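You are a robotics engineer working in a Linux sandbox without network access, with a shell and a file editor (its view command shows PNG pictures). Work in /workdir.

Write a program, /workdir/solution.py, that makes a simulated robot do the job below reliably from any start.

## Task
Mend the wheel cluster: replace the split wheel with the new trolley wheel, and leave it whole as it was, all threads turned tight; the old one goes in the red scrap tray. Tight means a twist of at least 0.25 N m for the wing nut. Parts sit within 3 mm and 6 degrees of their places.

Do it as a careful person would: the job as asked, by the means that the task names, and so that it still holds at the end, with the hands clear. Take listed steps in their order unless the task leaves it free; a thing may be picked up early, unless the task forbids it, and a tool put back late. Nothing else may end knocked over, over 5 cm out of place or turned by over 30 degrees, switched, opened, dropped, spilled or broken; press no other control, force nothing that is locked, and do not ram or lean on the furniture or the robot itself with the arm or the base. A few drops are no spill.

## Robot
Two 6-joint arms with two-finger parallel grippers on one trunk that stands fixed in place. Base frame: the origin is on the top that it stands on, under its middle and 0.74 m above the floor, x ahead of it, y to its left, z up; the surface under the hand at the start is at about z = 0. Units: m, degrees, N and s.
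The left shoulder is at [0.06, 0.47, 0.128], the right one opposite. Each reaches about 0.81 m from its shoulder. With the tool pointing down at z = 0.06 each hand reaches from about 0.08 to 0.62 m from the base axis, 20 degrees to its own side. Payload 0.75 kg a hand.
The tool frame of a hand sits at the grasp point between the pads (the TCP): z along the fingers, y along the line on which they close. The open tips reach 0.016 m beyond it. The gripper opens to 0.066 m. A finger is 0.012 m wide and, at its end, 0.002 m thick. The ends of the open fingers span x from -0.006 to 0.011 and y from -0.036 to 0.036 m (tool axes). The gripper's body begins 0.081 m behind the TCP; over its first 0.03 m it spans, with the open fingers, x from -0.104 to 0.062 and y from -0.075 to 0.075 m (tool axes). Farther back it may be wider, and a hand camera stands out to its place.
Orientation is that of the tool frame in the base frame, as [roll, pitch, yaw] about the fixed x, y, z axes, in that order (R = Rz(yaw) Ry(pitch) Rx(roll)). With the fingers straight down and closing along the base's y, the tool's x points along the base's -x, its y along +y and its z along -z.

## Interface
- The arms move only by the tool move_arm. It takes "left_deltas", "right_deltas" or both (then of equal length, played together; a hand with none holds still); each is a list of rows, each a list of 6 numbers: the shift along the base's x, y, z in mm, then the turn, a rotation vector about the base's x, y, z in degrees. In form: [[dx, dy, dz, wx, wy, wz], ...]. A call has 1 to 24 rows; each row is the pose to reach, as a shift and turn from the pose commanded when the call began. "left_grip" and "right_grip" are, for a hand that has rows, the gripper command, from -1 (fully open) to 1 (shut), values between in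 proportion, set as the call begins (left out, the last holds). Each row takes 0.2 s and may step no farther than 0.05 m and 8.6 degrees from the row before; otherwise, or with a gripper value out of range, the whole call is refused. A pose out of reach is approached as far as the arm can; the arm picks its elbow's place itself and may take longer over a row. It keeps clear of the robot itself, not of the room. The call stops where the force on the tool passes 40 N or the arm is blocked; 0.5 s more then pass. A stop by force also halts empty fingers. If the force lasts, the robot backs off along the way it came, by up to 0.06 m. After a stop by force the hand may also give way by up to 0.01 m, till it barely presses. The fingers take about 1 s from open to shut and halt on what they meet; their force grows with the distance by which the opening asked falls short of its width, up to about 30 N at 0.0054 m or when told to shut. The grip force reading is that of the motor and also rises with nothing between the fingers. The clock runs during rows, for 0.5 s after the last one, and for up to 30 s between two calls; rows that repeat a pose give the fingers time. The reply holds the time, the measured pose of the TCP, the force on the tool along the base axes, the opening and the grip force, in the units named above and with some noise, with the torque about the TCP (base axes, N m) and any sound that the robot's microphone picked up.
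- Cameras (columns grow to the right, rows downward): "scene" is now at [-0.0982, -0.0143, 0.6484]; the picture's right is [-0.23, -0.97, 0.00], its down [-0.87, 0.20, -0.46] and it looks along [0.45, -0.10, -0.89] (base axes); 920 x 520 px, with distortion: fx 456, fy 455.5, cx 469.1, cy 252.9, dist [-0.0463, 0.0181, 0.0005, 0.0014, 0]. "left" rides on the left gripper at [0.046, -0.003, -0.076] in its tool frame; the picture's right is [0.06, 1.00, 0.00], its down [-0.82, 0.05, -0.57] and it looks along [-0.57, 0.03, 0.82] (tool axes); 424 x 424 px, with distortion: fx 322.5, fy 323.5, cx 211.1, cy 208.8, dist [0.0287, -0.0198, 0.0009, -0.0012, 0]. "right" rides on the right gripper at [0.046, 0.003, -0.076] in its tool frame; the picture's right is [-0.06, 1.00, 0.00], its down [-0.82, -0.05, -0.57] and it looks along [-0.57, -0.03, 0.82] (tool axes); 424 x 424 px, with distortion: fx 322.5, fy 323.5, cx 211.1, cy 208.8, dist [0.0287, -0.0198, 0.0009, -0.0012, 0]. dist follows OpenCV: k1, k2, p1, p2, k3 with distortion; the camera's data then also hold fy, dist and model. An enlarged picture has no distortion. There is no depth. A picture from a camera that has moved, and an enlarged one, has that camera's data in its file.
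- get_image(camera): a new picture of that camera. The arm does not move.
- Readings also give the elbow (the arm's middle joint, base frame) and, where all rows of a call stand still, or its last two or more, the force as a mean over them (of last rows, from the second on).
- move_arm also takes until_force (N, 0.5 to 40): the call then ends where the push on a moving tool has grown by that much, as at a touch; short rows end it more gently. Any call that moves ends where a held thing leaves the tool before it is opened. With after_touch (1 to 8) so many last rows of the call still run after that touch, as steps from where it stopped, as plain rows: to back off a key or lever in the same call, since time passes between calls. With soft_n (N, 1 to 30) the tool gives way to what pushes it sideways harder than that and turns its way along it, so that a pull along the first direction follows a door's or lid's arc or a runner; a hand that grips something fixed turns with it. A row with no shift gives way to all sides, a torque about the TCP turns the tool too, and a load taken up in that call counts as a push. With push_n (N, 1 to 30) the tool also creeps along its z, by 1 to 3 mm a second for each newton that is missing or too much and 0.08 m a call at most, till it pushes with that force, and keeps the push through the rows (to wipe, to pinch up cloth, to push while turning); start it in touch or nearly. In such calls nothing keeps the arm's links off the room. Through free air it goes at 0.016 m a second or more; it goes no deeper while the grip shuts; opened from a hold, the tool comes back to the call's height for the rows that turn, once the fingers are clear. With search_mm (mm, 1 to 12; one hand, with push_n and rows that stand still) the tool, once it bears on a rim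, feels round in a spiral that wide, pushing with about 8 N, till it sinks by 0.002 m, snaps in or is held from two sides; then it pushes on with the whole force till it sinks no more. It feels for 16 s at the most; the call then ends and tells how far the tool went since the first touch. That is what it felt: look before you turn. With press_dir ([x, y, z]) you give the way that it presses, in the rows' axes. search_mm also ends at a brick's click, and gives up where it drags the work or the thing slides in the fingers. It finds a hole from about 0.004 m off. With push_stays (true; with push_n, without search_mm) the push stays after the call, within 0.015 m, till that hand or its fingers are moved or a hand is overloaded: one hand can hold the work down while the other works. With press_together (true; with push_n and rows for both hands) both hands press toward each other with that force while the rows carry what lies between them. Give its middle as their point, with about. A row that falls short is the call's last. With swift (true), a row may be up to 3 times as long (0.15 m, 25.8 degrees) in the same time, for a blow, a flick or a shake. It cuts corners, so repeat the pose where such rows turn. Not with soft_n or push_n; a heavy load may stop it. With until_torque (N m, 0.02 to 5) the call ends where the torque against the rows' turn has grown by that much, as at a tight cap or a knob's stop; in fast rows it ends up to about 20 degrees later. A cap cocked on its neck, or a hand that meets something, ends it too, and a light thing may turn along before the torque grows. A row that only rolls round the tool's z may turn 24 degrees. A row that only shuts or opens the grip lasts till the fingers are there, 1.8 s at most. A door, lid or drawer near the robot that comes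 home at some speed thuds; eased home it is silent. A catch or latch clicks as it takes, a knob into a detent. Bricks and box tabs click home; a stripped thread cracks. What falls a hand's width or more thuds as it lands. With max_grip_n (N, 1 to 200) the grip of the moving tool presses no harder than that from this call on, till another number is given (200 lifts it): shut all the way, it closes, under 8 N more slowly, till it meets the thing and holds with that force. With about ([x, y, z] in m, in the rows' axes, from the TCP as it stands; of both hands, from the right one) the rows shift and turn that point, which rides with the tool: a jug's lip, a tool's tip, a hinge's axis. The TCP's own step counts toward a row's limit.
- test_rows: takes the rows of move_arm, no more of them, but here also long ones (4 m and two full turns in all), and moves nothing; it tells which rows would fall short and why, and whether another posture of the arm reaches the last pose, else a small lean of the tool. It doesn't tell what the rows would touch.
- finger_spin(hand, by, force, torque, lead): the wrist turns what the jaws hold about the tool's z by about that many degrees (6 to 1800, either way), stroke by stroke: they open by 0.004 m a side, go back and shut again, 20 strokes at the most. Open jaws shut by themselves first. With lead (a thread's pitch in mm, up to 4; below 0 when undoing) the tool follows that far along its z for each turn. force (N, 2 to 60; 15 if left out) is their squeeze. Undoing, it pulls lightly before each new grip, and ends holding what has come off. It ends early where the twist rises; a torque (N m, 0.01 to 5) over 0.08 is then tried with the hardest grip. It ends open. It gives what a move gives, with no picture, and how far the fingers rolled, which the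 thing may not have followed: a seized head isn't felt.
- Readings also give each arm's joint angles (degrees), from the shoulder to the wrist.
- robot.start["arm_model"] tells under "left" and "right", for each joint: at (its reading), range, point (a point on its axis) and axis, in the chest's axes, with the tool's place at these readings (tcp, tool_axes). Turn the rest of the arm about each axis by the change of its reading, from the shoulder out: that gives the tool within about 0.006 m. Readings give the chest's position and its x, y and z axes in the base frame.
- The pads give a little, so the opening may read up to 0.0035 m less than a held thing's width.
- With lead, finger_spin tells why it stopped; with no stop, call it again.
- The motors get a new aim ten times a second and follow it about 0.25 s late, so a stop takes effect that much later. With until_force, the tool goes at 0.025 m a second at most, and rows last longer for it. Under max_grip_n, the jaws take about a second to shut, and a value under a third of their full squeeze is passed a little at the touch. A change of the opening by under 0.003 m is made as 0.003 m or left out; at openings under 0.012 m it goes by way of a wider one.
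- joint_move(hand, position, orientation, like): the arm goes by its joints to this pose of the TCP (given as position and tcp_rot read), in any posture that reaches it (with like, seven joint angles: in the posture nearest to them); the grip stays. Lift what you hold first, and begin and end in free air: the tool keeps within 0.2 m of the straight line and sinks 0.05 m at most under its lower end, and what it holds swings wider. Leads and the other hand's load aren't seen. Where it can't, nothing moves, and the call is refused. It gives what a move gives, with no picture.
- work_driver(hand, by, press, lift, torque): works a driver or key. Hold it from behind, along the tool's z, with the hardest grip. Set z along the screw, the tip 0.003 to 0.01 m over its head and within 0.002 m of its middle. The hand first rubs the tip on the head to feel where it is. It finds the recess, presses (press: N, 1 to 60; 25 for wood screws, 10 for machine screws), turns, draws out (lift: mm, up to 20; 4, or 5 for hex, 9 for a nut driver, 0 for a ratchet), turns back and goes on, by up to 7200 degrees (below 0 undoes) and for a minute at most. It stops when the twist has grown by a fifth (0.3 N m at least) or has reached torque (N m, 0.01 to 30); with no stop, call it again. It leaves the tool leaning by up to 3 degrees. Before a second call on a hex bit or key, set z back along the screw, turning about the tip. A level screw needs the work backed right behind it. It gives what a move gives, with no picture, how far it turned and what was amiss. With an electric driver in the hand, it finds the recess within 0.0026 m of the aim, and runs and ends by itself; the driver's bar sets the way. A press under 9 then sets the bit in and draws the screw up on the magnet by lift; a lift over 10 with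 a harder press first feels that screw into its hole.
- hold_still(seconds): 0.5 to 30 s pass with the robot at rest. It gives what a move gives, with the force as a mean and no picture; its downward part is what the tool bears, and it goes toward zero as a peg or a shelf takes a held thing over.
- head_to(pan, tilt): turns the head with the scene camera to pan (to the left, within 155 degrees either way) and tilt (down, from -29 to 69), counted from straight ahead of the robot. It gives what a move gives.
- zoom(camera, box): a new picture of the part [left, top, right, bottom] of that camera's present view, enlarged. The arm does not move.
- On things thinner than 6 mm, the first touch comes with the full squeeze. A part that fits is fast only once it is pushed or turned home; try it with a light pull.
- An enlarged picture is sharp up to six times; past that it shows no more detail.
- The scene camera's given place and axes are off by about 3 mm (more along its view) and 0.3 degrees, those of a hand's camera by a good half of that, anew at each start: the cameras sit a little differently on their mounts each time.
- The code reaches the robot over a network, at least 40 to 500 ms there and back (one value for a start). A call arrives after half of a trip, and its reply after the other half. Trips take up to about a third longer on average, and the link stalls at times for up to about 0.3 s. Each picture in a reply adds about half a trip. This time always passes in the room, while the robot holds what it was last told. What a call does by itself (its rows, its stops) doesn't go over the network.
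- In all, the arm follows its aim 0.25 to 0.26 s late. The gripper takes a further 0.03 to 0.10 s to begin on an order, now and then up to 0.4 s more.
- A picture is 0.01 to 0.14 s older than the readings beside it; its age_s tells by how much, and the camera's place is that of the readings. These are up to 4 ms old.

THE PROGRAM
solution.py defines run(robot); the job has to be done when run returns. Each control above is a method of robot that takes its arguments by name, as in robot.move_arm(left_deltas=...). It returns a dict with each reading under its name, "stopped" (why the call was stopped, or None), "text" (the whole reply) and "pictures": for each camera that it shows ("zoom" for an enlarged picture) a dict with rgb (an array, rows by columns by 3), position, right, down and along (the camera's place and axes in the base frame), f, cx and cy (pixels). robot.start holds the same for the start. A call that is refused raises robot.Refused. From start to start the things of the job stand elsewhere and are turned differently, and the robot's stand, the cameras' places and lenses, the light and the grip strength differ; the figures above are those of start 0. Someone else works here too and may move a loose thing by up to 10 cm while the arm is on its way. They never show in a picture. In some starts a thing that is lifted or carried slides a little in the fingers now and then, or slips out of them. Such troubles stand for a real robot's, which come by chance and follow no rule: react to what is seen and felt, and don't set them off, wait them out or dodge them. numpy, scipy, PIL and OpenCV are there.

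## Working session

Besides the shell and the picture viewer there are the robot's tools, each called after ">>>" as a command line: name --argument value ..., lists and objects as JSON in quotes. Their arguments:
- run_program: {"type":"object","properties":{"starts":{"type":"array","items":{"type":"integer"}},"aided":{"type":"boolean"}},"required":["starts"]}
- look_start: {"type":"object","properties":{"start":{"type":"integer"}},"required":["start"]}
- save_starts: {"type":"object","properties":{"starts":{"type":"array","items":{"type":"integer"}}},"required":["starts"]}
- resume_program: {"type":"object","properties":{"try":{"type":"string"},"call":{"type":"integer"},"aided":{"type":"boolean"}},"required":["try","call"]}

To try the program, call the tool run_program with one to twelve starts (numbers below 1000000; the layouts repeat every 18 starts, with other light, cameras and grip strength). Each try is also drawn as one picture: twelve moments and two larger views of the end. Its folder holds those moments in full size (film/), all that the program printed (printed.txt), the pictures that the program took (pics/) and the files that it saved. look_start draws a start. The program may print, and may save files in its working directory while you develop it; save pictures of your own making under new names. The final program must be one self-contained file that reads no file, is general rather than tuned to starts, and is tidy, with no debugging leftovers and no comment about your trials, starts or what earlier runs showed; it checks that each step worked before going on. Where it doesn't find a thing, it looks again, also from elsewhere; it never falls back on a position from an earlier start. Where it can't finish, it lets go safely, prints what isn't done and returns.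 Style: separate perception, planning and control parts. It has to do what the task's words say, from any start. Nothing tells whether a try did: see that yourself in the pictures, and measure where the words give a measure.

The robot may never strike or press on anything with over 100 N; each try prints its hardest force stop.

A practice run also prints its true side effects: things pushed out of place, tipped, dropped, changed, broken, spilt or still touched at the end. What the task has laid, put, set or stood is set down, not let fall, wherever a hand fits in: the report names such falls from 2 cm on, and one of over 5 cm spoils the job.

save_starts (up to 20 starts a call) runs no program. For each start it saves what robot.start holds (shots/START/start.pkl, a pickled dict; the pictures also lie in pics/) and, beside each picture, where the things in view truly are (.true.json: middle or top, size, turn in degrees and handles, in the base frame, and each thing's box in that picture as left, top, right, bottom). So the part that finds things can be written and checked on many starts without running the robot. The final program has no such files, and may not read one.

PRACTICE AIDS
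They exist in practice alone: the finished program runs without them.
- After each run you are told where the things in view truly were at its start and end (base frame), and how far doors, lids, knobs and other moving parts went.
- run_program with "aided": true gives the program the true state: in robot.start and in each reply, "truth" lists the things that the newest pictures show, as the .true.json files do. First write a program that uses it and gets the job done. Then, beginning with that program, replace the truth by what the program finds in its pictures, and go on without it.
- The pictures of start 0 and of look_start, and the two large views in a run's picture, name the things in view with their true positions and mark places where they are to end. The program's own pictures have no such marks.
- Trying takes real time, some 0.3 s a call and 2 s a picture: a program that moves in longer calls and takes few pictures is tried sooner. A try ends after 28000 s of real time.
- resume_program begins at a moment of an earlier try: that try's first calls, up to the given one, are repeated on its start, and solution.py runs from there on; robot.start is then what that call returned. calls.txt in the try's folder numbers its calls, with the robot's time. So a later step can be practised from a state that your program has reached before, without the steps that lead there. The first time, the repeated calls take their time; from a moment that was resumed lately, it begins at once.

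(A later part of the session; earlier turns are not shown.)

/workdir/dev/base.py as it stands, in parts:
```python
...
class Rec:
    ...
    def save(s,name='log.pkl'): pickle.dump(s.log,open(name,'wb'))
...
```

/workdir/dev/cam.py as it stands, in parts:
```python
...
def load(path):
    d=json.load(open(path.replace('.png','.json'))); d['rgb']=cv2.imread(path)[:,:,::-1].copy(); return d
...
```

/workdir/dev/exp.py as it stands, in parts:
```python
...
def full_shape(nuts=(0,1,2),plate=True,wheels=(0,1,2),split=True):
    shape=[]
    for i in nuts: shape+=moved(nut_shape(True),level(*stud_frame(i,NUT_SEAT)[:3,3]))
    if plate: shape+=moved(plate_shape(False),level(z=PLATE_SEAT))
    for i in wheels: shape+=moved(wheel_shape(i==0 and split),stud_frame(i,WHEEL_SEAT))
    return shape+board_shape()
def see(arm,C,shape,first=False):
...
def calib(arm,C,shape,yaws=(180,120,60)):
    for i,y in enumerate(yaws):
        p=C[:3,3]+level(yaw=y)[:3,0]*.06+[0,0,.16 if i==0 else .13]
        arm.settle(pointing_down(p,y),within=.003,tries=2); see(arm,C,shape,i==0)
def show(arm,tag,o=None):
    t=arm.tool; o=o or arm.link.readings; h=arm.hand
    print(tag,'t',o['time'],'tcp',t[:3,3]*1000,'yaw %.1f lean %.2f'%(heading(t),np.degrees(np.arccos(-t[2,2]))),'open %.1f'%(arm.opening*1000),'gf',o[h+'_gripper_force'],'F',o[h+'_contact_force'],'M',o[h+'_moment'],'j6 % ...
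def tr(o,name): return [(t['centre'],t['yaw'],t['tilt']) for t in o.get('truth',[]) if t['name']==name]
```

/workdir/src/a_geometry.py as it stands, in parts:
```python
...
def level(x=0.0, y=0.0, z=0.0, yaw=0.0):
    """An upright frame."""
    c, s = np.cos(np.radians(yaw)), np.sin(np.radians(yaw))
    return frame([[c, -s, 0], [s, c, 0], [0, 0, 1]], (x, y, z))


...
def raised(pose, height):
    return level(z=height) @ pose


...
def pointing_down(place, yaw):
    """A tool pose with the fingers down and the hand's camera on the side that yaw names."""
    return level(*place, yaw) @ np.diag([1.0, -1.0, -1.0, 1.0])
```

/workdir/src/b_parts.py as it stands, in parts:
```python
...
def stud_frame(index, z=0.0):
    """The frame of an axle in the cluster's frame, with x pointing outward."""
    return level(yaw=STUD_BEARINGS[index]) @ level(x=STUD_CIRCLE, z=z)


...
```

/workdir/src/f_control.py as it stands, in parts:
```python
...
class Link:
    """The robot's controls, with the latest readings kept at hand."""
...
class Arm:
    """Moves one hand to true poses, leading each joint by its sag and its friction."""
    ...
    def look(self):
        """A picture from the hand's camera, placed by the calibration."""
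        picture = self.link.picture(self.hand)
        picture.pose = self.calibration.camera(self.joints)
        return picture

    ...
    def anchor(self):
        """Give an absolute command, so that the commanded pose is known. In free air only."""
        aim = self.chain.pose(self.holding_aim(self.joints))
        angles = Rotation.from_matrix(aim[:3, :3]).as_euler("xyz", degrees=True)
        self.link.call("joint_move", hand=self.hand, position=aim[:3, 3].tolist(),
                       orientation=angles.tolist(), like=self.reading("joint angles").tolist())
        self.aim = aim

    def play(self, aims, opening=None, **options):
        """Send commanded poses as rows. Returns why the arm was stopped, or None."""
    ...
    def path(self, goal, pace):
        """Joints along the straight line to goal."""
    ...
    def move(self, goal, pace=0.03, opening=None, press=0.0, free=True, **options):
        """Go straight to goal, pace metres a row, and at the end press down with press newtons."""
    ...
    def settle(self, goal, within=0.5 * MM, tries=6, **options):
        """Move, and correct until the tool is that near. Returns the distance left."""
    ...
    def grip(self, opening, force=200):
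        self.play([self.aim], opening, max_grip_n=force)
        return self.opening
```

```bash
cd /workdir && cat src/c_perception.py src/d_arm_model.py
```

```text
# ====================================================================== perception

Edges = namedtuple("Edges", "points normals cues")
Fit = namedtuple("Fit", "pose covariance support count")


class Picture:
    """An undistorted picture with the maps that edges are sought in."""

    def __init__(self, data):
        self.focal = np.array([data["f"], data.get("fy", data["f"])], float)
        self.centre = np.array([data["cx"], data["cy"]], float)
        rgb = np.asarray(data["rgb"], np.float32)
        self.height, self.width = rgb.shape[:2]
        if data.get("dist") is not None:
            lens = np.array([[self.focal[0], 0, self.centre[0]],
                             [0, self.focal[1], self.centre[1]], [0, 0, 1]])
            maps = cv2.initUndistortRectifyMap(lens, np.array(data["dist"], float), None, lens,
                                               (self.width, self.height), cv2.CV_32FC1)
            rgb = cv2.remap(rgb, *maps, cv2.INTER_LINEAR, borderMode=cv2.BORDER_REPLICATE)
        axes = Rotation.from_matrix(np.column_stack([data["right"], data["down"], data["along"]]))
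        self.pose = frame(axes.as_matrix(), data["position"])
        self.rgb = cv2.GaussianBlur(rgb, (0, 0), 0.6)
        total = self.rgb.sum(2) + 25
        self.tones = np.dstack([(self.rgb[..., 0] - self.rgb[..., 2]) / total, 0.2 * np.log(total)])

    def pixels(self, points):
        """Where points that are given in the camera's frame lie in the picture."""
        return points[..., :2] / np.maximum(points[..., 2:], 1e-3) * self.focal + self.centre

    def project(self, points):
        return self.pixels(carry(inv(self.pose), points))

    def holds(self, pixels, margin=3):
        return ((pixels > margin) & (pixels < [self.width - 1 - margin, self.height - 1 - margin])).all(-1)

    def on_plane(self, pixel, z):
        ray = self.pose[:3, :3] @ np.r_[(np.asarray(pixel) - self.centre) / self.focal, 1]
        return self.pose[:3, 3] + ray * (z - self.pose[2, 3]) / ray[2]

    def scale_at(self, point):
        """Pixels per metre."""
        return self.focal[0] / norm(point - self.pose[:3, 3])


def sample(image, pixels):
    pixels = np.asarray(pixels, np.float32)
    return cv2.remap(image, pixels[..., 0], pixels[..., 1], cv2.INTER_LINEAR,
                     borderMode=cv2.BORDER_REPLICATE)


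def draw(picture, solids):
    """A map of which solid shows in each pixel (-1: none), and the solids' outlines."""
    labels = np.full((picture.height, picture.width), -1, np.int16)
    to_camera, outlines = inv(picture.pose), {}
    for index in reversed(range(len(solids))):
        seen = carry(to_camera, solids[index].points)
        ahead = seen[:, 2] > 0.012
        if ahead.sum() < 3:
            continue
        pixels = picture.pixels(seen[ahead])
        hull = cv2.convexHull(pixels.astype(np.float32), returnPoints=False).ravel()
        cv2.fillConvexPoly(labels, np.round(pixels[hull] * 16).astype(np.int32), index, shift=4)
        outlines[index] = solids[index].points[ahead][hull], pixels[hull]
    return labels, outlines


def visible_edges(picture, shape, pose, front=(), behind=(), spacing=4.0):
    """Points along the outlines of the shape that should show, in the shape's own frame."""
    solids = backdrop(front) + moved(shape, pose) + backdrop(behind)
    labels, outlines = draw(picture, solids)
    tones = np.array([part.tone for part in solids] + [TONES["table"]])
    found = [(np.zeros((0, 3)), np.zeros((0, 2)), np.zeros((0, 2)))]
    for index, (corners, pixels) in outlines.items():
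        if not solids[index].traced:
            continue
        sides = np.roll(pixels, -1, 0) - pixels
        lengths = np.clip(norm(sides, axis=1), 1e-6, 400)
        ends = np.cumsum(lengths)
        count = int(np.clip(ends[-1] / spacing, 12, 400))
        along = (np.arange(count) + 0.5) * ends[-1] / count
        side = np.searchsorted(ends, along)
        share = 1 - (ends[side] - along) / lengths[side]
        points = corners[side] + share[:, None] * (np.roll(corners, -1, 0) - corners)[side]
        spots = picture.project(points)
        normals = sides[side][:, ::-1] * [1, -1]
        normals /= norm(normals, axis=1, keepdims=True) + 1e-9
        keep = picture.holds(spots, 4)
        points, spots, normals = points[keep], spots[keep], normals[keep]
        inner, outer, clear = (labels[tuple(np.round(spots + d * normals).astype(int).T[::-1])]
                               for d in (-1.2, 1.7, 3.4))
        cues = tones[index] - tones[outer]
        keep = ((inner == index) & ((outer > index) | (outer < 0)) & ((clear > index) | (clear < 0))
                & (norm(cues, axis=1) > 0.075))
        found.append((points[keep], normals[keep], cues[keep]))
    points, normals, cues = (np.vstack(column) for column in zip(*found))
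    return Edges(carry(inv(pose), points), normals, cues)


def edge_strength(step, cues):
    """How much of the expected step in tone there is, from -1 to 1."""
    size = norm(cues, axis=-1)
    return np.clip((step * cues).sum(-1) / size / (0.05 + 0.2 * size), -1, 1)


def find_edges(picture, edges, pose, reach):
    """Each point's nearest edge of the expected kind along its normal, and whether it has one."""
    spots = picture.project(carry(pose, edges.points))

    def profile(image, offsets):
        return sample(image, spots[:, None] + offsets[..., None] * edges.normals[:, None])

    offsets = np.arange(-reach - 1.5, reach + 1.6, 0.5)
    tones = profile(picture.tones, offsets[None])
    steps, offsets = tones[:, :-6] - tones[:, 6:], offsets[3:-3]
    size = norm(edges.cues, axis=1)[:, None]
    score = np.minimum((steps * edges.cues[:, None]).sum(-1) / size, 1.2 * size)
    best = np.argmax(score * np.exp(-0.5 * (offsets / reach) ** 2), axis=1)
    good = edge_strength(steps[np.arange(len(best)), best], edges.cues) > 0.35
    fine = np.arange(-2, 2.1, 0.5)
    colours = profile(picture.rgb, offsets[best][:, None] + fine)
    ramp = (colours * (colours[:, :1] - colours[:, -1:])).sum(2)
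    weights = np.maximum(-np.diff(ramp), 0) ** 2
    shift = offsets[best] + weights @ (fine[:-1] + 0.25) / (weights.sum(1) + 1e-9)
    return spots + shift[:, None] * edges.normals, good


def refine(picture, shape, pose, prior, sigma, front=(), behind=(), reaches=(7, 5, 3, 2, 2)):
    """Fit a shape's pose to the picture's edges. sigma is the prior's spread in its own axes."""
    covariance, errors, good = np.diag(sigma ** 2), np.zeros(0), np.zeros(0, bool)
    for reach in reaches:
        edges = visible_edges(picture, shape, pose, front, behind)
        if len(edges.points) < 12:
            return Fit(pose, covariance, 0.0, 0)
        targets, good = find_edges(picture, edges, pose, reach)
        for _ in range(4):
            to_camera = inv(picture.pose) @ pose
            seen = carry(to_camera, edges.points)
            errors = ((targets - picture.pixels(seen)) * edges.normals).sum(1)
            pull = edges.normals * picture.focal / seen[:, 2:]
            pull = np.c_[pull, -(pull * seen[:, :2]).sum(1) / seen[:, 2]] @ to_camera[:3, :3]
            slopes = np.c_[pull, np.cross(edges.points, pull)]
            noise = 0.45 * reach
            weights = good / (1 + (errors / (0.3 * reach)) ** 2) / noise ** 2
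            covariance = inv(slopes.T @ (slopes * weights[:, None]) + np.diag(sigma ** -2.0))
            off_prior = gap(inv(prior) @ pose, np.eye(4))
            pose = pose @ nudge(covariance @ (slopes.T @ (weights * errors) - off_prior / sigma ** 2))
    matched = good & (np.abs(errors) < 1.2)
    return Fit(pose, covariance, matched.mean(), int(matched.sum()))


def rough_poses(picture, shape, guesses, reach, front=(), behind=(), keep=3):
    """Slide each guess over the picture by up to reach (metres); return the best matches."""
    scale = picture.scale_at(guesses[0][:3, 3])
    stride = max(2.0, reach * scale / 28)
    blurred = cv2.GaussianBlur(picture.tones, (0, 0), 0.7 * stride)
    slope = np.stack(np.gradient(blurred, axis=(1, 0)), axis=2) * -2.5 * stride
    ticks = np.arange(-np.ceil(reach * scale / stride), np.ceil(reach * scale / stride) + 1) * stride
    shifts = np.stack(np.meshgrid(ticks, ticks), -1).reshape(-1, 2)
    matches = []
    for guess in guesses:
        edges = visible_edges(picture, shape, guess, front, behind)
        edges = Edges(*(column[::1 + len(column) // 160] for column in edges))
        if len(edges.points) < 12:
            continue
        points = carry(guess, edges.points)
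        spots = np.round(picture.project(points)[None] + shifts[:, None]).astype(int)
        inside = picture.holds(spots, 0)
        spots[~inside] = 0
        steps = (slope[spots[..., 1], spots[..., 0]] * edges.normals[..., None]).sum(2)
        scores = (edge_strength(steps, edges.cues) * inside).mean(1)
        depth = np.median(carry(inv(picture.pose), points)[:, 2])
        for _ in range(2):
            best = shifts[np.argmax(scores)]
            shift = picture.pose[:3, :2] @ (best / picture.focal) * depth
            matches.append((scores.max(), frame(origin=shift) @ guess))
            scores[norm(shifts - best, axis=1) < 4 * stride] = -1
    return [pose for _, pose in sorted(matches, key=lambda match: -match[0])[:keep]]


def locate(picture, shape, prior, sigma, reach, turns=(0,), front=(), behind=(), keep=3):
    """Search for a shape round a prior pose, also turned about its z; return the best fit."""
    guesses = [prior @ level(yaw=turn) for turn in turns]
    fits = [Fit(prior, np.diag(sigma ** 2), 0.0, 0)]
    for start in rough_poses(picture, shape, guesses, reach, front, behind, keep):
        anchor = min(guesses, key=lambda guess: norm(gap(guess, start)[3:]))
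        fits.append(refine(picture, shape, start, anchor, sigma, front, behind))
    return max(fits, key=lambda fit: fit.count * fit.support)


# ======================================================================= arm model

class Chain:
    """The nominal kinematics of an arm: the poses that its readings and commands speak of."""

    def __init__(self, start, hand):
        model = start["arm_model"][hand]
        self.used = [i for i, (low, high) in enumerate(model["range"]) if low < high]
        chest = frame(np.transpose(start["chest axes"]), start["chest position"])
        self.rest = np.array(model["at"])[self.used]
        self.limits = np.array(model["range"])[self.used]
        self.points = carry(chest, np.array(model["point"])[self.used])
        axes = np.array(model["axis"])[self.used] @ chest[:3, :3].T
        self.axes = axes / norm(axes, axis=1, keepdims=True)
        tool_axes = Rotation.from_matrix(np.transpose(model["tool_axes"])).as_matrix()
        self.tool = chest @ frame(tool_axes, model["tcp"])
        self.shoulder = self.points[1]

    def links(self, joints):
        """The tool's pose, and a point on each joint's axis and its direction."""
        pose, points, axes = np.eye(4), [], []
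        for point, axis, turn in zip(self.points, self.axes, np.radians(joints - self.rest)):
            points.append(carry(pose, point))
            axes.append(pose[:3, :3] @ axis)
            rotation = rotation_by(axis * turn)
            pose = pose @ frame(rotation, point - rotation @ point)
        return pose @ self.tool, np.array(points), np.array(axes)

    def pose(self, joints):
        return self.links(joints)[0]

    def jacobian(self, joints):
        pose, points, axes = self.links(joints)
        return np.vstack([np.cross(axes, pose[:3, 3] - points).T, axes.T])

    def levers(self, joints):
        """How far the weight of the arm hangs out from the shoulder and from the elbow."""
        _, points, _ = self.links(joints)
        upper, fore = points[2] - points[1], points[4] - points[2]
        outward = (upper + fore)[:2] / norm((upper + fore)[:2])
        return np.array([1.7 * upper[:2] @ outward + fore[:2] @ outward, fore[:2] @ outward])

    def solve(self, goal, joints, forward=None):
        """The joints near the given ones that put the tool at goal, or as near as it gets."""
        joints = np.array(joints, float)
        for _ in range(40):
            error = gap(goal, (forward or self.pose)(joints))
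            if norm(error) < 1e-5:
                break
            jacobian = self.jacobian(joints)
            step = np.degrees(np.linalg.solve(jacobian.T @ jacobian + 1e-5 * np.eye(6), jacobian.T @ error))
            joints += step / max(1, np.abs(step[:5]).max() / 20)
            joints[2] = max(joints[2], self.limits[2, 0] + 2)
        return joints


class Calibration:
    """Where the tool and its camera truly are for given joint readings.

    The unknowns are six joint offsets, the flex of shoulder and elbow, the place of the arm's
    foot and the camera's place on its mount. They are fitted to views of the cluster, whose
    frame thereby becomes the world's, and to views of the fingers.
    """

    SIGMA = np.r_[np.radians([3, 3, 3, 4, 4, 3, 1.5, 1.5]), spread(8, 0.2), spread(2, 0.3)]

    def __init__(self, chain, mount):
        self.chain, self.given_mount = chain, mount
        self.values = np.zeros(len(self.SIGMA))
        self.views, self.finger_views = [], []

    def tool(self, joints, values=None):
        values = self.values if values is None else values
        offsets = values[:6].copy()
        offsets[1:3] += values[6:8] * self.chain.levers(joints)
        return nudge(values[8:14]) @ self.chain.pose(joints + np.degrees(offsets))

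    def mount(self, values=None):
        return nudge((self.values if values is None else values)[14:]) @ self.given_mount

    def camera(self, joints, values=None):
        return self.tool(joints, values) @ self.mount(values)

    def add_view(self, joints, seen, covariance, cluster):
        """seen: the cluster's pose in the camera's frame."""
        floor = np.diag(spread(0.2, 0.06) ** 2)
        self.views.append((joints, seen, np.linalg.cholesky(inv(covariance + floor)).T, cluster))
        self._solve()

    def add_fingers(self, seen, covariance):
        """seen: the tool's pose in the camera's frame."""
        floor = np.diag(spread(0.3, 0.4) ** 2)
        self.finger_views.append((seen, np.linalg.cholesky(inv(covariance + floor)).T))
        self._solve()

    def _solve(self):
        def misfit(scaled):
            values = scaled * self.SIGMA
            rows = [scaled]
            for joints, seen, weight, cluster in self.views:
                rows.append(weight @ gap(inv(self.camera(joints, values) @ seen) @ cluster, np.eye(4)))
            for seen, weight in self.finger_views:
                rows.append(weight @ gap(self.mount(values) @ seen, np.eye(4)))
            return np.concatenate(rows)

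        result = least_squares(misfit, self.values / self.SIGMA, max_nfev=4)
        self.values = result.x * self.SIGMA
```

```bash
cd /workdir && cat src/f_control.py; cat solution.py; cat dev/dbg.py dev/exp.py dev/base.py tools/mont.py
```

```text
# ========================================================================= control

class Link:
    """The robot's controls, with the latest readings kept at hand."""

    def __init__(self, robot):
        self.robot, self.readings = robot, robot.start

    def call(self, control, **arguments):
        reply = getattr(self.robot, control)(**arguments)
        if "left_position" in reply:
            self.readings = reply
        return reply

    def picture(self, camera, box=None):
        if box is None:
            return Picture(self.call("get_image", camera=camera)["pictures"][camera])
        return Picture(self.call("zoom", camera=camera, box=[int(v) for v in box])["pictures"]["zoom"])


class Arm:
    """Moves one hand to true poses, leading each joint by its sag and its friction."""

    STIFFNESS = np.array([2.2, 1.45, 2.9, 0.4, 1.9, 0.2])      # N m per degree
    SAG = np.array([2.7, 0.58])                                # degrees per metre of lever

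    def __init__(self, link, hand):
        self.link, self.hand = link, hand
        start = link.robot.start
        self.chain = Chain(start, hand)
        mount = inv(self.read_pose) @ Picture(start["pictures"][hand]).pose
        self.calibration = Calibration(self.chain, mount)
        self.aim = self.read_pose
        self.bias = np.zeros(6)
        self.friction = np.array([0.14, 1.12, 0.45, 0.1, 0.11, 0.2])

    # ---- state

    def reading(self, name):
        return np.array(self.link.readings[f"{self.hand}_{name}"])

    @property
    def read_pose(self):
        rotation = Rotation.from_euler("xyz", self.reading("tcp_rot"), degrees=True)
        return frame(rotation.as_matrix(), self.reading("position"))

    @property
    def joints(self):
        return self.chain.solve(self.read_pose, self.reading("joint angles")[self.chain.used])

    @property
    def tool(self):
        return self.calibration.tool(self.joints)

    @property
    def opening(self):
        return float(self.reading("opening"))

    def look(self):
        """A picture from the hand's camera, placed by the calibration."""
        picture = self.link.picture(self.hand)
        picture.pose = self.calibration.camera(self.joints)
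        return picture

    def fingers(self):
        return moved(finger_shape(self.opening), self.tool)

    def joints_for(self, goal, near=None):
        joints = self.chain.solve(goal, self.joints if near is None else near, self.calibration.tool)
        joints[5] = wrap(joints[5])
        return joints

    # ---- commands

    def holding_aim(self, joints):
        """The joint command under which the arm rests at these joints."""
        sag = np.zeros(6)
        sag[1:3] = self.SAG * self.chain.levers(joints)
        return joints - sag + self.bias

    def anchor(self):
        """Give an absolute command, so that the commanded pose is known. In free air only."""
        aim = self.chain.pose(self.holding_aim(self.joints))
        angles = Rotation.from_matrix(aim[:3, :3]).as_euler("xyz", degrees=True)
        self.link.call("joint_move", hand=self.hand, position=aim[:3, 3].tolist(),
                       orientation=angles.tolist(), like=self.reading("joint angles").tolist())
        self.aim = aim

    def play(self, aims, opening=None, **options):
        """Send commanded poses as rows. Returns why the arm was stopped, or None."""
        if opening is not None:
            options[f"{self.hand}_grip"] = float(np.clip(1 - 2 * opening / FULL_OPENING, -1, 1))
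        while aims:
            batch = []
            for aim in aims:
                turned = np.degrees(norm(gap(aim, self.aim)[3:]))
                if len(batch) == 24 or (batch and turned > 175):
                    break
                batch.append(aim)
            rows = [(gap(aim, self.aim) * np.repeat([1 / MM, 180 / np.pi], 3)).tolist() for aim in batch]
            reply = self.link.call("move_arm", **{f"{self.hand}_deltas": rows}, **options)
            if reply["stopped"]:
                self.aim = self.chain.pose(self.holding_aim(self.joints))
                return reply["stopped"]
            self.aim, aims = batch[-1], aims[len(batch):]
        return None

    def path(self, goal, pace):
        """Joints along the straight line to goal."""
        start, end = self.joints, self.joints_for(goal)
        origin = self.tool[:3, 3]
        count = int(np.ceil(max(norm(goal[:3, 3] - origin) / pace, abs(end - start)[5] / 7,
                                np.degrees(norm(gap(goal, self.tool)[3:])) / 7,
                                abs((end - start)[5] - self.spin_sign * (end - start)[0]) / 7, 1e-3)))
        path = []
        for share in np.arange(1, count + 1) / count:
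            joints = start + share * (end - start)
            pose = frame(self.calibration.tool(joints)[:3, :3], origin + share * (goal[:3, 3] - origin))
            path.append(self.chain.solve(pose, joints, self.calibration.tool))
        return path

    @property
    def spin_sign(self):
        return -np.sign(self.chain.axes[0, 2] * self.chain.axes[5, 2])

    def move(self, goal, pace=0.03, opening=None, press=0.0, free=True, **options):
        """Go straight to goal, pace metres a row, and at the end press down with press newtons."""
        path, before, lead, aims = self.path(goal, pace), self.joints, np.zeros(6), []
        for joints in path:
            lead = np.clip(lead + (joints - before) / 0.05, -1, 1)
            aims.append(self.holding_aim(joints) + lead * self.friction)
            before = joints
        push = self.chain.jacobian(before)[2] * -press / self.STIFFNESS
        aims += [aims[-1] + push] * 2 + [self.holding_aim(before) + push]
        stopped = self.play([self.chain.pose(aim) for aim in aims], opening, **options)
        if free and not stopped:
            error = np.clip(self.joints - before, -0.6, 0.6) * (np.abs(lead) == 1)
            self.bias -= 0.5 * error
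            self.friction = np.maximum(self.friction - 0.15 * lead * error, 0.05)
        return stopped

    def settle(self, goal, within=0.5 * MM, tries=6, **options):
        """Move, and correct until the tool is that near. Returns the distance left."""
        for _ in range(tries):
            self.move(goal, **options)
            error = gap(goal, self.tool)[:3] * [1, 1, 0.6]
            if norm(error) < within:
                break
        return norm(error)

    def grip(self, opening, force=200):
        self.play([self.aim], opening, max_grip_n=force)
        return self.opening
import sys; sys.path.insert(0,'/workdir/dev')
from exp import *
def run(robot):
    rb=Rec(robot); link=Link(rb); L,R=Arm(link,'left'),Arm(link,'right')
    try:
        L.anchor(); R.anchor(); R.move(pointing_down([.2,-.33,.25],180))
        C=level(.24,.065); sh=full_shape(); calib(L,C,sh,(180,90,240))
        p=(C@stud_frame(0))[:3,3]
        print(L.settle(pointing_down(p+[0,0,.11],180),opening=.05)); see(L,C,sh)
        print(L.settle(pointing_down(p+[0,0,.0655+.0165+.003],180),pace=.008)); see(L,C,sh); show(L,'down')
        L.grip(0); show(L,'grip'); L.look(); link.picture('scene',[330,200,490,330])
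        for i in range(6):
            o=link.call('finger_spin',hand='left',by=-360,lead=-1,force=30,torque=1.0); show(L,'spin'); print([l for l in o['text'].split('\n') if not l.startswith(('left','right','chest','head'))])
            o=link.call('get_image',camera='left'); print(tr(o,'wing nut'))
    finally: rb.save()
import sys,glob,pickle; sys.path.insert(0,'/workdir/tools')
from mont import montage
import numpy as np
np.set_printoptions(precision=2,suppress=True,linewidth=190)
def load_src(upto='z'):
    g={}
    for f in sorted(glob.glob('/workdir/src/*.py')):
        if f.split('/')[-1][0]<=upto: exec(compile(open(f).read(),f,'exec'),g)
    return g
def overlay(g,pic,shape,pose,front=(),behind=(),sc=2,img=None):
    import cv2
    if img is None: img=cv2.resize((255*(pic.rgb[:,:,::-1]/255)**.75).astype(np.uint8),None,fx=sc,fy=sc,interpolation=cv2.INTER_CUBIC)
    e=g['visible_edges'](pic,shape,pose,front,behind)
    if len(e.points)==0: return img
    t,good=g['find_edges'](pic,e,pose,2); uv=pic.project(g['carry'](pose,e.points)); ok=good&(np.abs(((t-uv)*e.normals).sum(1))<1.2)
    for u,o in zip(uv,ok): cv2.circle(img,(int((u[0]+.5)*sc*8-4),int((u[1]+.5)*sc*8-4)),7,(0,255,0) if o else (0,0,255),-1,cv2.LINE_AA,3)
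    return img
def views(run,cam='left'):
    log=pickle.load(open(glob.glob(f'/workdir/runs/{run}*/log.pkl')[0],'rb')); out=[]
    for n,k,o in log:
        if 'left_opening' in o: last=o
        if n=='get_image' and cam in o['pictures']: out.append((o['pictures'][cam],last))
    return log[0][2],out
import sys; sys.path.insert(0,'/workdir/dev')
from dbg import *
from base import Rec
globals().update({k:v for k,v in load_src('f').items() if not k.startswith('__')})
def full_shape(nuts=(0,1,2),plate=True,wheels=(0,1,2),split=True):
    shape=[]
    for i in nuts: shape+=moved(nut_shape(True),level(*stud_frame(i,NUT_SEAT)[:3,3]))
    if plate: shape+=moved(plate_shape(False),level(z=PLATE_SEAT))
    for i in wheels: shape+=moved(wheel_shape(i==0 and split),stud_frame(i,WHEEL_SEAT))
    return shape+board_shape()
def see(arm,C,shape,first=False):
    pic=arm.look()
    if first:
        f=locate(pic,finger_shape(.066),arm.tool,spread(2,.3),.006); arm.calibration.add_fingers(inv(pic.pose)@f.pose,f.covariance); pic.pose=arm.calibration.camera(arm.joints)
        f=locate(pic,shape,C,spread(20,5),.045,(-6,0,6),arm.fingers())
    else: f=refine(pic,shape,C,C,spread(3,1),arm.fingers())
    e=gap(f.pose,C); arm.calibration.add_view(arm.joints,inv(pic.pose)@f.pose,f.covariance,C)
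    print('see %.2f %d'%(f.support,f.count),e[:3]*1000,np.degrees(e[3:]))
    pic.pose=arm.calibration.camera(arm.joints)
    return pic
def calib(arm,C,shape,yaws=(180,120,60)):
    for i,y in enumerate(yaws):
        p=C[:3,3]+level(yaw=y)[:3,0]*.06+[0,0,.16 if i==0 else .13]
        arm.settle(pointing_down(p,y),within=.003,tries=2); see(arm,C,shape,i==0)
def show(arm,tag,o=None):
    t=arm.tool; o=o or arm.link.readings; h=arm.hand
    print(tag,'t',o['time'],'tcp',t[:3,3]*1000,'yaw %.1f lean %.2f'%(heading(t),np.degrees(np.arccos(-t[2,2]))),'open %.1f'%(arm.opening*1000),'gf',o[h+'_gripper_force'],'F',o[h+'_contact_force'],'M',o[h+'_moment'],'j6 %.1f'%arm.joints[5],o['stopped'],[(k,v) for k,v in o.items() if not k.startswith(('left','right','chest','head')) and k not in('text','pictures','truth','time','stopped')])
def tr(o,name): return [(t['centre'],t['yaw'],t['tilt']) for t in o.get('truth',[]) if t['name']==name]
import numpy as np, pickle, os
from scipy.spatial.transform import Rotation as Rot
def Rz(a): return Rot.from_euler('z',a,degrees=True).as_matrix()
DOWN=np.diag([-1.,1.,-1.])
class Rec:
    def __init__(s,robot):
        s.r=robot; s.log=[('start',{},robot.start)]; s.last=robot.start; s.Refused=robot.Refused; s.start=robot.start
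    def __getattr__(s,n):
        def f(**k):
            o=getattr(s.r,n)(**k); s.log.append((n,k,o))
            if 'left_position' in o: s.last=o
            return o
        return f
    def save(s,name='log.pkl'): pickle.dump(s.log,open(name,'wb'))
def pose(r,h): return np.array(r[h+'_position']), Rot.from_euler('xyz',r[h+'_tcp_rot'],degrees=True).as_matrix()
def rel(rb,h,d,w,grip=None,step=0.03,hold=0,**kw):
    d=np.array(d,float); w=np.array(w,float)
    n=int(max(1,np.ceil(np.linalg.norm(d)/step),np.ceil(np.linalg.norm(w)/8.0)))
    k=int(np.ceil((n+hold)/24))
    for j in range(k):
        m=int(np.ceil(n/k))
        rows=[list(np.r_[d*1000,w]/k*(i+1)/m) for i in range(m)]
        if j==k-1: rows+= [rows[-1]]*min(hold,24-m)
        a={h+'_deltas':rows}
        if grip is not None: a[h+'_grip']=grip
        r=rb.move_arm(**a,**kw)
        if r['stopped']: print('stopped',r['stopped']); break
    return r
def goto(rb,h,p,R,it=1,**kw):
    for i in range(it):
        p0,R0=pose(rb.last,h)
        r=rel(rb,h,np.array(p)-p0,Rot.from_matrix(R@R0.T).as_rotvec(degrees=True),**kw)
    return r
import sys, cv2, numpy as np
def montage(imgs, cols, w=None, labels=None):
    out=[]
    h0,w0=imgs[0].shape[:2]
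    if w is None: w=w0
    h=int(h0*w/w0)
    for i,im in enumerate(imgs):
        s=min(w/im.shape[1],h/im.shape[0])
        r=cv2.resize(im,(int(im.shape[1]*s),int(im.shape[0]*s)),interpolation=cv2.INTER_AREA if s<1 else cv2.INTER_CUBIC)
        c=np.zeros((h,w,3),np.uint8); c[:r.shape[0],:r.shape[1]]=r
        if labels: cv2.putText(c,str(labels[i]),(3,14),cv2.FONT_HERSHEY_SIMPLEX,0.45,(0,255,255),1)
        out.append(c)
    while len(out)%cols: out.append(np.zeros((h,w,3),np.uint8))
    return np.vstack([np.hstack(out[i:i+cols]) for i in range(0,len(out),cols)])
if __name__=='__main__':
    o,cols,w=sys.argv[1],int(sys.argv[2]),int(sys.argv[3])
    fs=sys.argv[4:]
    cv2.imwrite(o,montage([cv2.imread(f) for f in fs],cols,w,[f[-28:] for f in fs]))
```

```bash
cd /workdir && ls runs/006_start6/pics; cat runs/006_start6/printed.txt | cut -c1-420; python3 tools/mont.py view/m.png 4 400 $(ls runs/006_start6/pics/*_left.png | tail -9) $(ls runs/006_start6/pics/*zoom*.png)
```

```text
000_left.json
000_left.png
000_right.json
000_right.png
000_scene.json
000_scene.png
006_left.json
006_left.png
008_left.json
008_left.png
013_left.json
013_left.png
018_left.json
018_left.png
023_left.json
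023_left.png
025_left.json
025_left.png
026_zoom.json
026_zoom.png
029_left.json
029_left.png
032_left.json
032_left.png
035_left.json
035_left.png
038_left.json
038_left.png
041_left.json
041_left.png
043_left.json
043_left.png
see 0.91 510 [-20.63 -12.58  -1.11] [-3.91  4.19  3.82]
see 0.93 618 [-0.82  0.75 -0.07] [ 0.15  0.48 -0.1 ]
see 0.93 499 [-0.72 -0.56 -0.39] [-0.22  0.26  0.16]
0.00027996247766045706
see 0.88 540 [-0.2  -0.36  0.19] [-0.03 -0.29  0.05]
0.00021754867692364292
see 0.78 480 [0.39 0.02 0.36] [-0.09 -0.22  0.05]
down t 29.2 tcp [180.13  64.98  84.74] yaw 179.9 lean 0.12 open 50.0 gf 0.1 F [1.8, -3.0, 0.3] M [0.21, 0.04, 0.01] j6 75.2 None []
grip t 30.6 tcp [180.41  64.76  84.55] yaw 179.9 lean 0.08 open 35.7 gf 32.6 F [-0.5, 1.1, -0.7] M [-0.27, -0.1, 0.0] j6 75.3 None []
spin t 90.8 tcp [181.23  58.59  82.66] yaw -79.3 lean 1.18 open 13.0 gf 33.2 F [1.7, -5.1, 6.0] M [0.23, -0.08, 0.02] j6 175.3 the grip shut on nothing [('fingers rolled', -260.0), ('strokes', 2)]
['time: 90.8', 'fingers rolled: -260.0', 'strokes: 2', 'stopped: the grip shut on nothing']
[([0.27, 0.013, 0.075], -90.0, 0), ([0.27, 0.117, 0.075], -90.0, 0), ([0.18, 0.065, 0.076], 119.0, 0)]
spin t 162.5 tcp [180.96  58.87  82.65] yaw -79.2 lean 1.53 open 65.9 gf 0.0 F [-0.1, -3.3, 6.9] M [0.25, -0.17, -0.12] j6 175.1 None [('fingers rolled', -91.0), ('strokes', 3)]
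['time: 162.5', 'fingers rolled: -91.0', 'strokes: 3']
[([0.27, 0.013, 0.075], -90.0, 0), ([0.27, 0.117, 0.075], -90.0, 0), ([0.18, 0.065, 0.076], -98.0, 0)]
spin t 236.6 tcp [182.76  51.91  82.33] yaw -78.9 lean 1.79 open 2.1 gf 33.2 F [0.1, -0.6, 1.1] M [-0.3, -0.24, 0.01] j6 175.2 the grip shut on nothing [('fingers rolled', -2.0), ('strokes', 2)]
['time: 236.6', 'fingers rolled: -2.0', 'strokes: 2', 'stopped: the grip shut on nothing']
[([0.27, 0.013, 0.075], -90.0, 0), ([0.27, 0.117, 0.075], -90.0, 0), ([0.18, 0.065, 0.076], -79.0, 0)]
spin t 304.9 tcp [183.38  44.93  80.51] yaw -78.9 lean 1.96 open 0.6 gf 33.4 F [1.4, -5.5, 3.8] M [0.23, 0.02, -0.06] j6 175.4 the grip shut on nothing [('fingers rolled', -1.0), ('strokes', 1)]
['time: 304.9', 'fingers rolled: -1.0', 'strokes: 1', 'stopped: the grip shut on nothing']
[([0.27, 0.013, 0.075], -90.0, 0), ([0.27, 0.117, 0.075], -90.0, 0), ([0.18, 0.065, 0.076], -81.0, 0)]
spin t 325.2 tcp [179.87  39.72  79.33] yaw -117.8 lean 3.07 open 0.0 gf 25.8 F [0.1, -1.4, 0.4] M [0.17, 0.03, -0.02] j6 136.0 the grip shut on nothing [('fingers rolled', 0.0), ('strokes', 0)]
['time: 325.2', 'fingers rolled: 0.0', 'strokes: 0', 'stopped: the grip shut on nothing']
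[([0.27, 0.013, 0.075], -90.0, 0), ([0.27, 0.117, 0.075], -90.0, 0), ([0.18, 0.065, 0.076], -69.0, 0)]
spin t 327.4 tcp [179.87  39.82  79.13] yaw -117.8 lean 3.07 open 0.0 gf 26.1 F [0.7, -1.3, 1.5] M [0.18, 0.03, -0.05] j6 136.0 the jaws are shut, and hold nothing [('fingers rolled', 0.0), ('strokes', 0)]
['time: 327.4', 'fingers rolled: 0.0', 'strokes: 0', 'stopped: the jaws are shut, and hold nothing']
[([0.27, 0.013, 0.075], -90.0, 0), ([0.27, 0.117, 0.075], -90.0, 0), ([0.18, 0.065, 0.076], -69.0, 0)]
```

View /workdir/view/m.png

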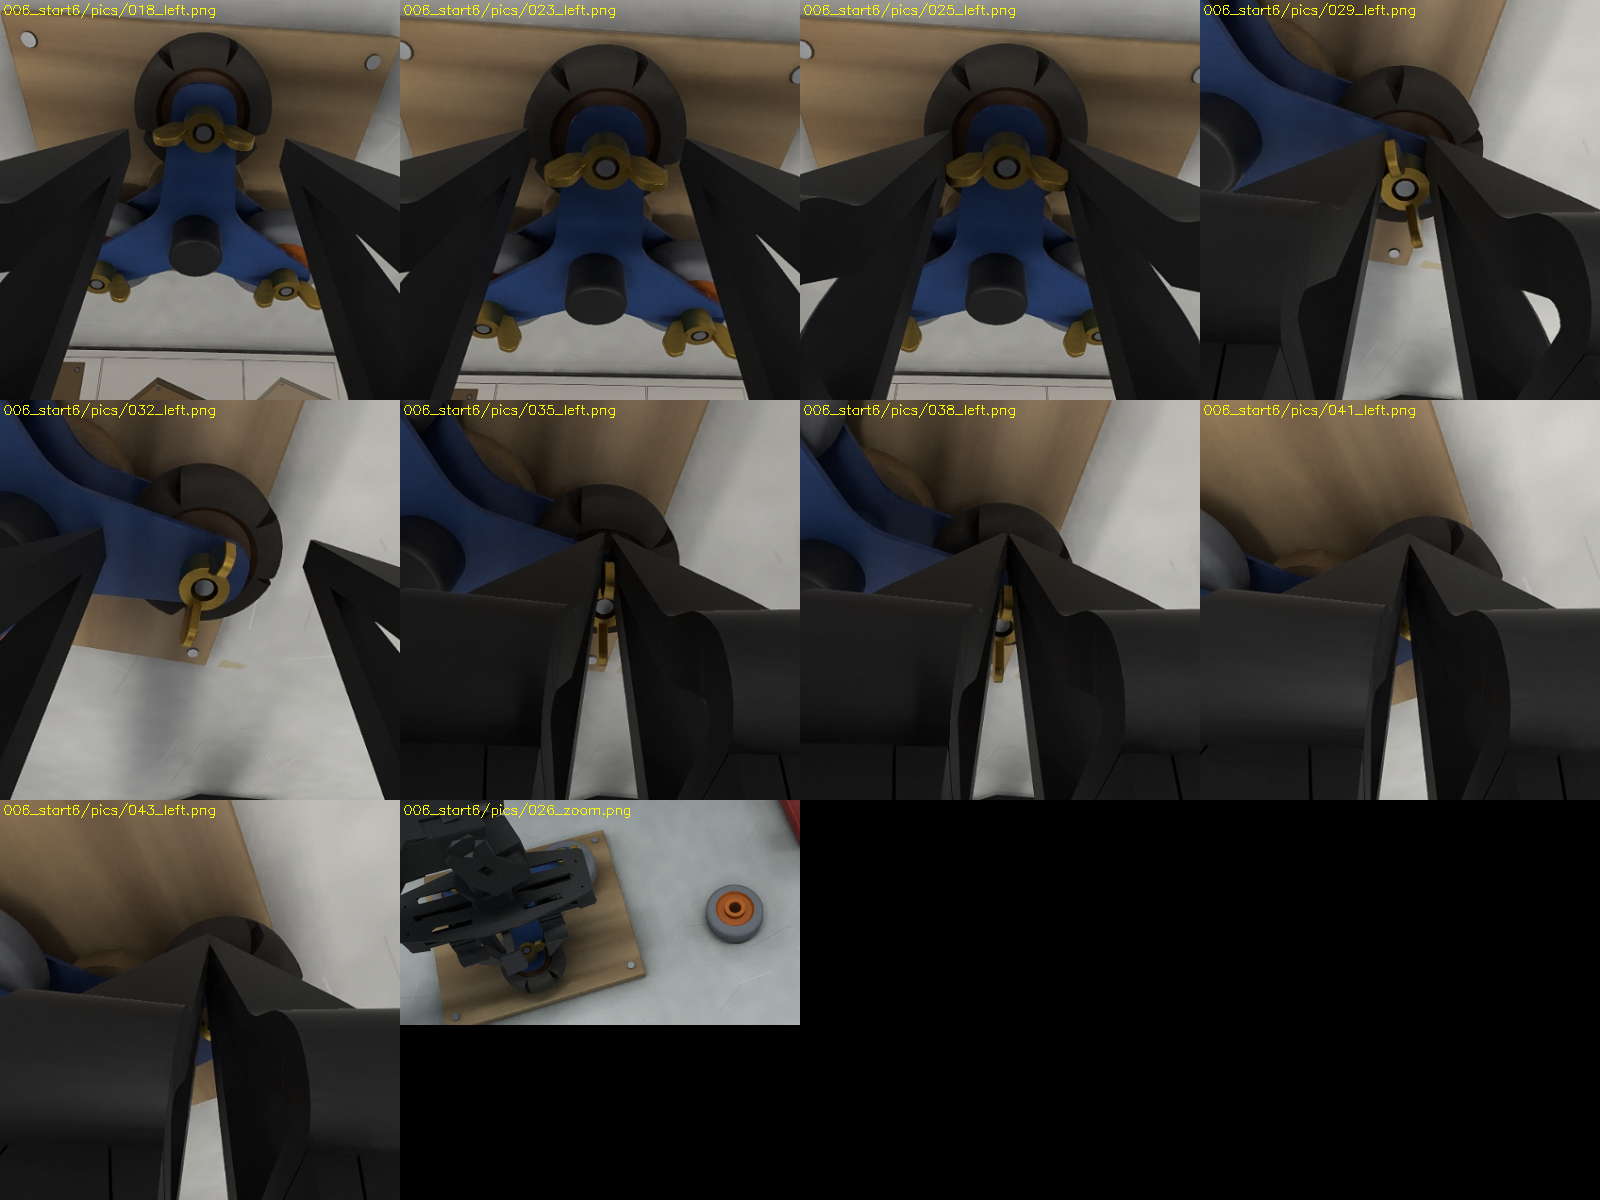

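View /workdir/start0/pics/000_scene.png

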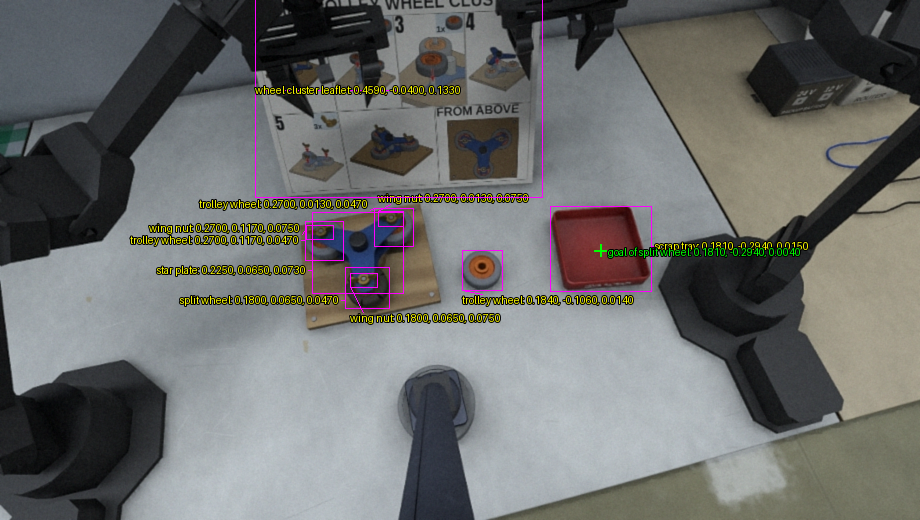

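```bash
cd /workdir && python3 - <<'E'
import pickle,numpy as np
log=pickle.load(open('runs/006_start6/log.pkl','rb'))
for n,k,o in log[20:32]:
    print(n,[x for x in o if not x.startswith(('right','left'))], len(o.get('truth',[])))
print(log[-3][2].get('truth'))
print(log[0][2]['arm_model']['left'])
print(log[24][2]['text'])
E
```

```text
get_image ['stopped', 'text', 'taken', 'truth', 'pictures'] 11
zoom ['stopped', 'text', '3.95 times; it has an f, cx and cy of its own', 'truth', 'pictures'] 11
finger_spin ['stopped', 'text', 'time', 'chest position', 'chest axes', 'head pan, tilt', 'fingers rolled', 'strokes', 'truth', 'pictures'] 11
get_image ['stopped', 'text', 'taken', 'truth', 'pictures'] 11
finger_spin ['stopped', 'text', 'time', 'chest position', 'chest axes', 'head pan, tilt', 'fingers rolled', 'strokes', 'truth', 'pictures'] 11
get_image ['stopped', 'text', 'taken', 'truth', 'pictures'] 11
finger_spin ['stopped', 'text', 'time', 'chest position', 'chest axes', 'head pan, tilt', 'fingers rolled', 'strokes', 'truth', 'pictures'] 11
get_image ['stopped', 'text', 'taken', 'truth', 'pictures'] 11
finger_spin ['stopped', 'text', 'time', 'chest position', 'chest axes', 'head pan, tilt', 'fingers rolled', 'strokes', 'truth', 'pictures'] 11
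get_image ['stopped', 'text', 'taken', 'truth', 'pictures'] 11
finger_spin ['stopped', 'text', 'time', 'chest position', 'chest axes', 'head pan, tilt', 'fingers rolled', 'strokes', 'truth', 'pictures'] 11
get_image ['stopped', 'text', 'taken', 'truth', 'pictures'] 11
[{'name': 'trolley wheel', 'centre': [0.27, 0.013, 0.047], 'size': [0.06, 0.06, 0.028], 'yaw': -90.0, 'tilt': 0, 'foot_top_z': [0.033, 0.061]}, {'name': 'trolley wheel', 'centre': [0.27, 0.117, 0.047], 'size': [0.06, 0.06, 0.028], 'yaw': -90.0, 'tilt': 0, 'foot_top_z': [0.033, 0.061]}, {'name': 'trolley wheel', 'centre': [0.185, -0.141, 0.014], 'size': [0.06, 0.06, 0.028], 'yaw': 123.0, 'tilt': 0, 'foot_top_z': [0.0, 0.028]}, {'name': 'star plate', 'centre': [0.225, 0.065, 0.073], 'size': [0.13, 0.116, 0.021], 'yaw': -90.0, 'tilt': 0, 'foot_top_z': [0.062, 0.083]}, {'name': 'wing nut', 'centre': [0.27, 0.013, 0.075], 'size': [0.038, 0.016, 0.02], 'yaw': -90.0, 'tilt': 0, 'foot_top_z': [0.065, 0.085]}, {'name': 'wing nut', 'centre': [0.27, 0.117, 0.075], 'size': [0.038, 0.016, 0.02], 'yaw': -90.0, 'tilt': 0, 'foot_top_z': [0.065, 0.085]}, {'name': 'wing nut', 'centre': [0.18, 0.065, 0.076], 'size': [0.038, 0.016, 0.02], 'yaw': -69.0, 'tilt': 0, 'foot_top_z': [0.066, 0.086]}, {'name': 'split wheel', 'centre': [0.18, 0.065, 0.047], 'size': [0.06, 0.06, 0.028], 'yaw': -76.0, 'tilt': 0, 'foot_top_z': [0.033, 0.061]}, {'name': 'red scrap tray', 'top': [0.304, -0.303, 0.004], 'size': [0.12, 0.12], 'yaw': -90.0}, {'name': 'scrap tray', 'centre': [0.304, -0.303, 0.015], 'size': [0.13, 0.13, 0.03], 'yaw': -90.0, 'tilt': 0, 'foot_top_z': [0.0, 0.03]}, {'name': 'wheel cluster leaflet', 'centre': [0.561, 0.029, 0.133], 'size': [0.42, 0.193, 0.265], 'yaw': -89.0, 'tilt': 0, 'foot_top_z': [0.0, 0.265]}]
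{'at': [61.08, 25.43, 0.0, 43.93, 0.03, 111.46, 60.94], 'range': [[-175.0, 175.0], [-104.0, 70.0], [0.0, 0.0], [2.0, 178.0], [-175.0, 175.0], [-105.0, 126.0], [-175.0, 175.0]], 'point': [[0.06, 0.47, -0.048], [0.06, 0.47, 0.0], [0.06, 0.47, 0.0], [0.1483, 0.3102, 0.2454], [0.2388, 0.1464, 0.3159], [0.2841, 0.0644, 0.3512], [0.2833, 0.0657, 0.2464]], 'axis': [[0.0, 0.0, -1.0], [0.8753, 0.4836, 0.0], [0.0, 0.0, 0.0], [0.8753, 0.4836, 0.0], [-0.4525, 0.8191, -0.3525], [0.8754, 0.4834, -0.0005], [0.0073, -0.0123, 0.9999]], 'slides': [False, False, False, False, False, False, False], 'tcp': [0.2827, 0.0669, 0.1514], 'tool_axes': [[-1.0, 0.0018, 0.0066], [0.0019, 0.9999, 0.0123], [-0.0065, 0.0123, -0.9999]]}
time: 162.5
left_position: [0.1737, 0.0531, 0.0866]
left_tcp_rot: [174.0, -3.3, -73.9]
left_contact_force: [-0.1, -3.3, 6.9]
left_mean force: [0.38, -2.57, 4.58]
left_moment: [0.25, -0.17, -0.12]
left_opening: 0.0659
left_gripper_force: 0.0
left_joint angles: [71.9, 16.7, 0.0, 95.6, 6.8, 64.8, 175.1]
left_elbow: [0.104, 0.3342, 0.398]
right_position: [0.1996, -0.3314, 0.2498]
right_tcp_rot: [-180.0, -0.1, -179.9]
right_contact_force: [-0.3, -0.3, 0.0]
right_mean force: [0.0, -0.05, -0.04]
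right_moment: [-0.01, 0.01, -0.01]
right_opening: 0.066
right_gripper_force: 0.1
right_joint angles: [44.6, -30.5, 0.0, 114.3, 0.1, 96.4, 44.5]
right_elbow: [-0.0119, -0.541, 0.417]
chest position: [-0.0001, -0.0, 0.1281]
chest axes: [[1.0, 0.0, 0.0], [0.0, 1.0, 0.0], [0.0, 0.0, 1.0]]
head pan, tilt: [-17.5, 62.2]
fingers rolled: -91.0
strokes: 3
```

```bash
cd /workdir && cat >> src/f_control.py <<'E'

    def roll(self, turn, rise=0.0, wait=0, opening=None, **options):
        """Turn the last joint alone, anticlockwise from above, after so many rows of waiting."""
        count = int(np.ceil(abs(turn) / 22.5))
        aims = [raised(self.aim, rise * share) @ level(yaw=-turn * share)
                for share in np.arange(1, count + 1) / count]
        return self.play([self.aim] * wait + aims, opening, **options)
E
python3 - <<'E'
import re
s=open('/workdir/src/f_control.py').read()
s=s.replace("(batch and turned > 175)","(batch and turned > 179.9)")
open('/workdir/src/f_control.py','w').write(s)
E
cat > solution.py <<'E'
import sys; sys.path.insert(0,'/workdir/dev')
from exp import *
def run(robot):
    rb=Rec(robot); link=Link(rb); L,R=Arm(link,'left'),Arm(link,'right')
    try:
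        L.anchor(); R.anchor(); R.move(pointing_down([.2,-.33,.25],180))
        C=level(.24,.065); sh=full_shape(); calib(L,C,sh,(180,90,0))
        p=(C@stud_frame(0))[:3,3]
        print(L.settle(pointing_down(p+[0,0,.11],0),opening=.05)); see(L,C,sh)
        print(L.settle(pointing_down(p+[0,0,.0655+.0165+.003],0),pace=.008)); see(L,C,sh); show(L,'down')
        for i in range(24):
            L.grip(0); show(L,'grip')
            L.roll(179.8,.0005); show(L,'roll'); print(i,tr(link.readings,'wing nut')[-1:])
            if i%4==3: L.look()
            if L.opening<.03: break
            L.roll(-179.8,wait=3,opening=.05); show(L,'back')
    finally: rb.save()
E
```

```text
(no output)
```

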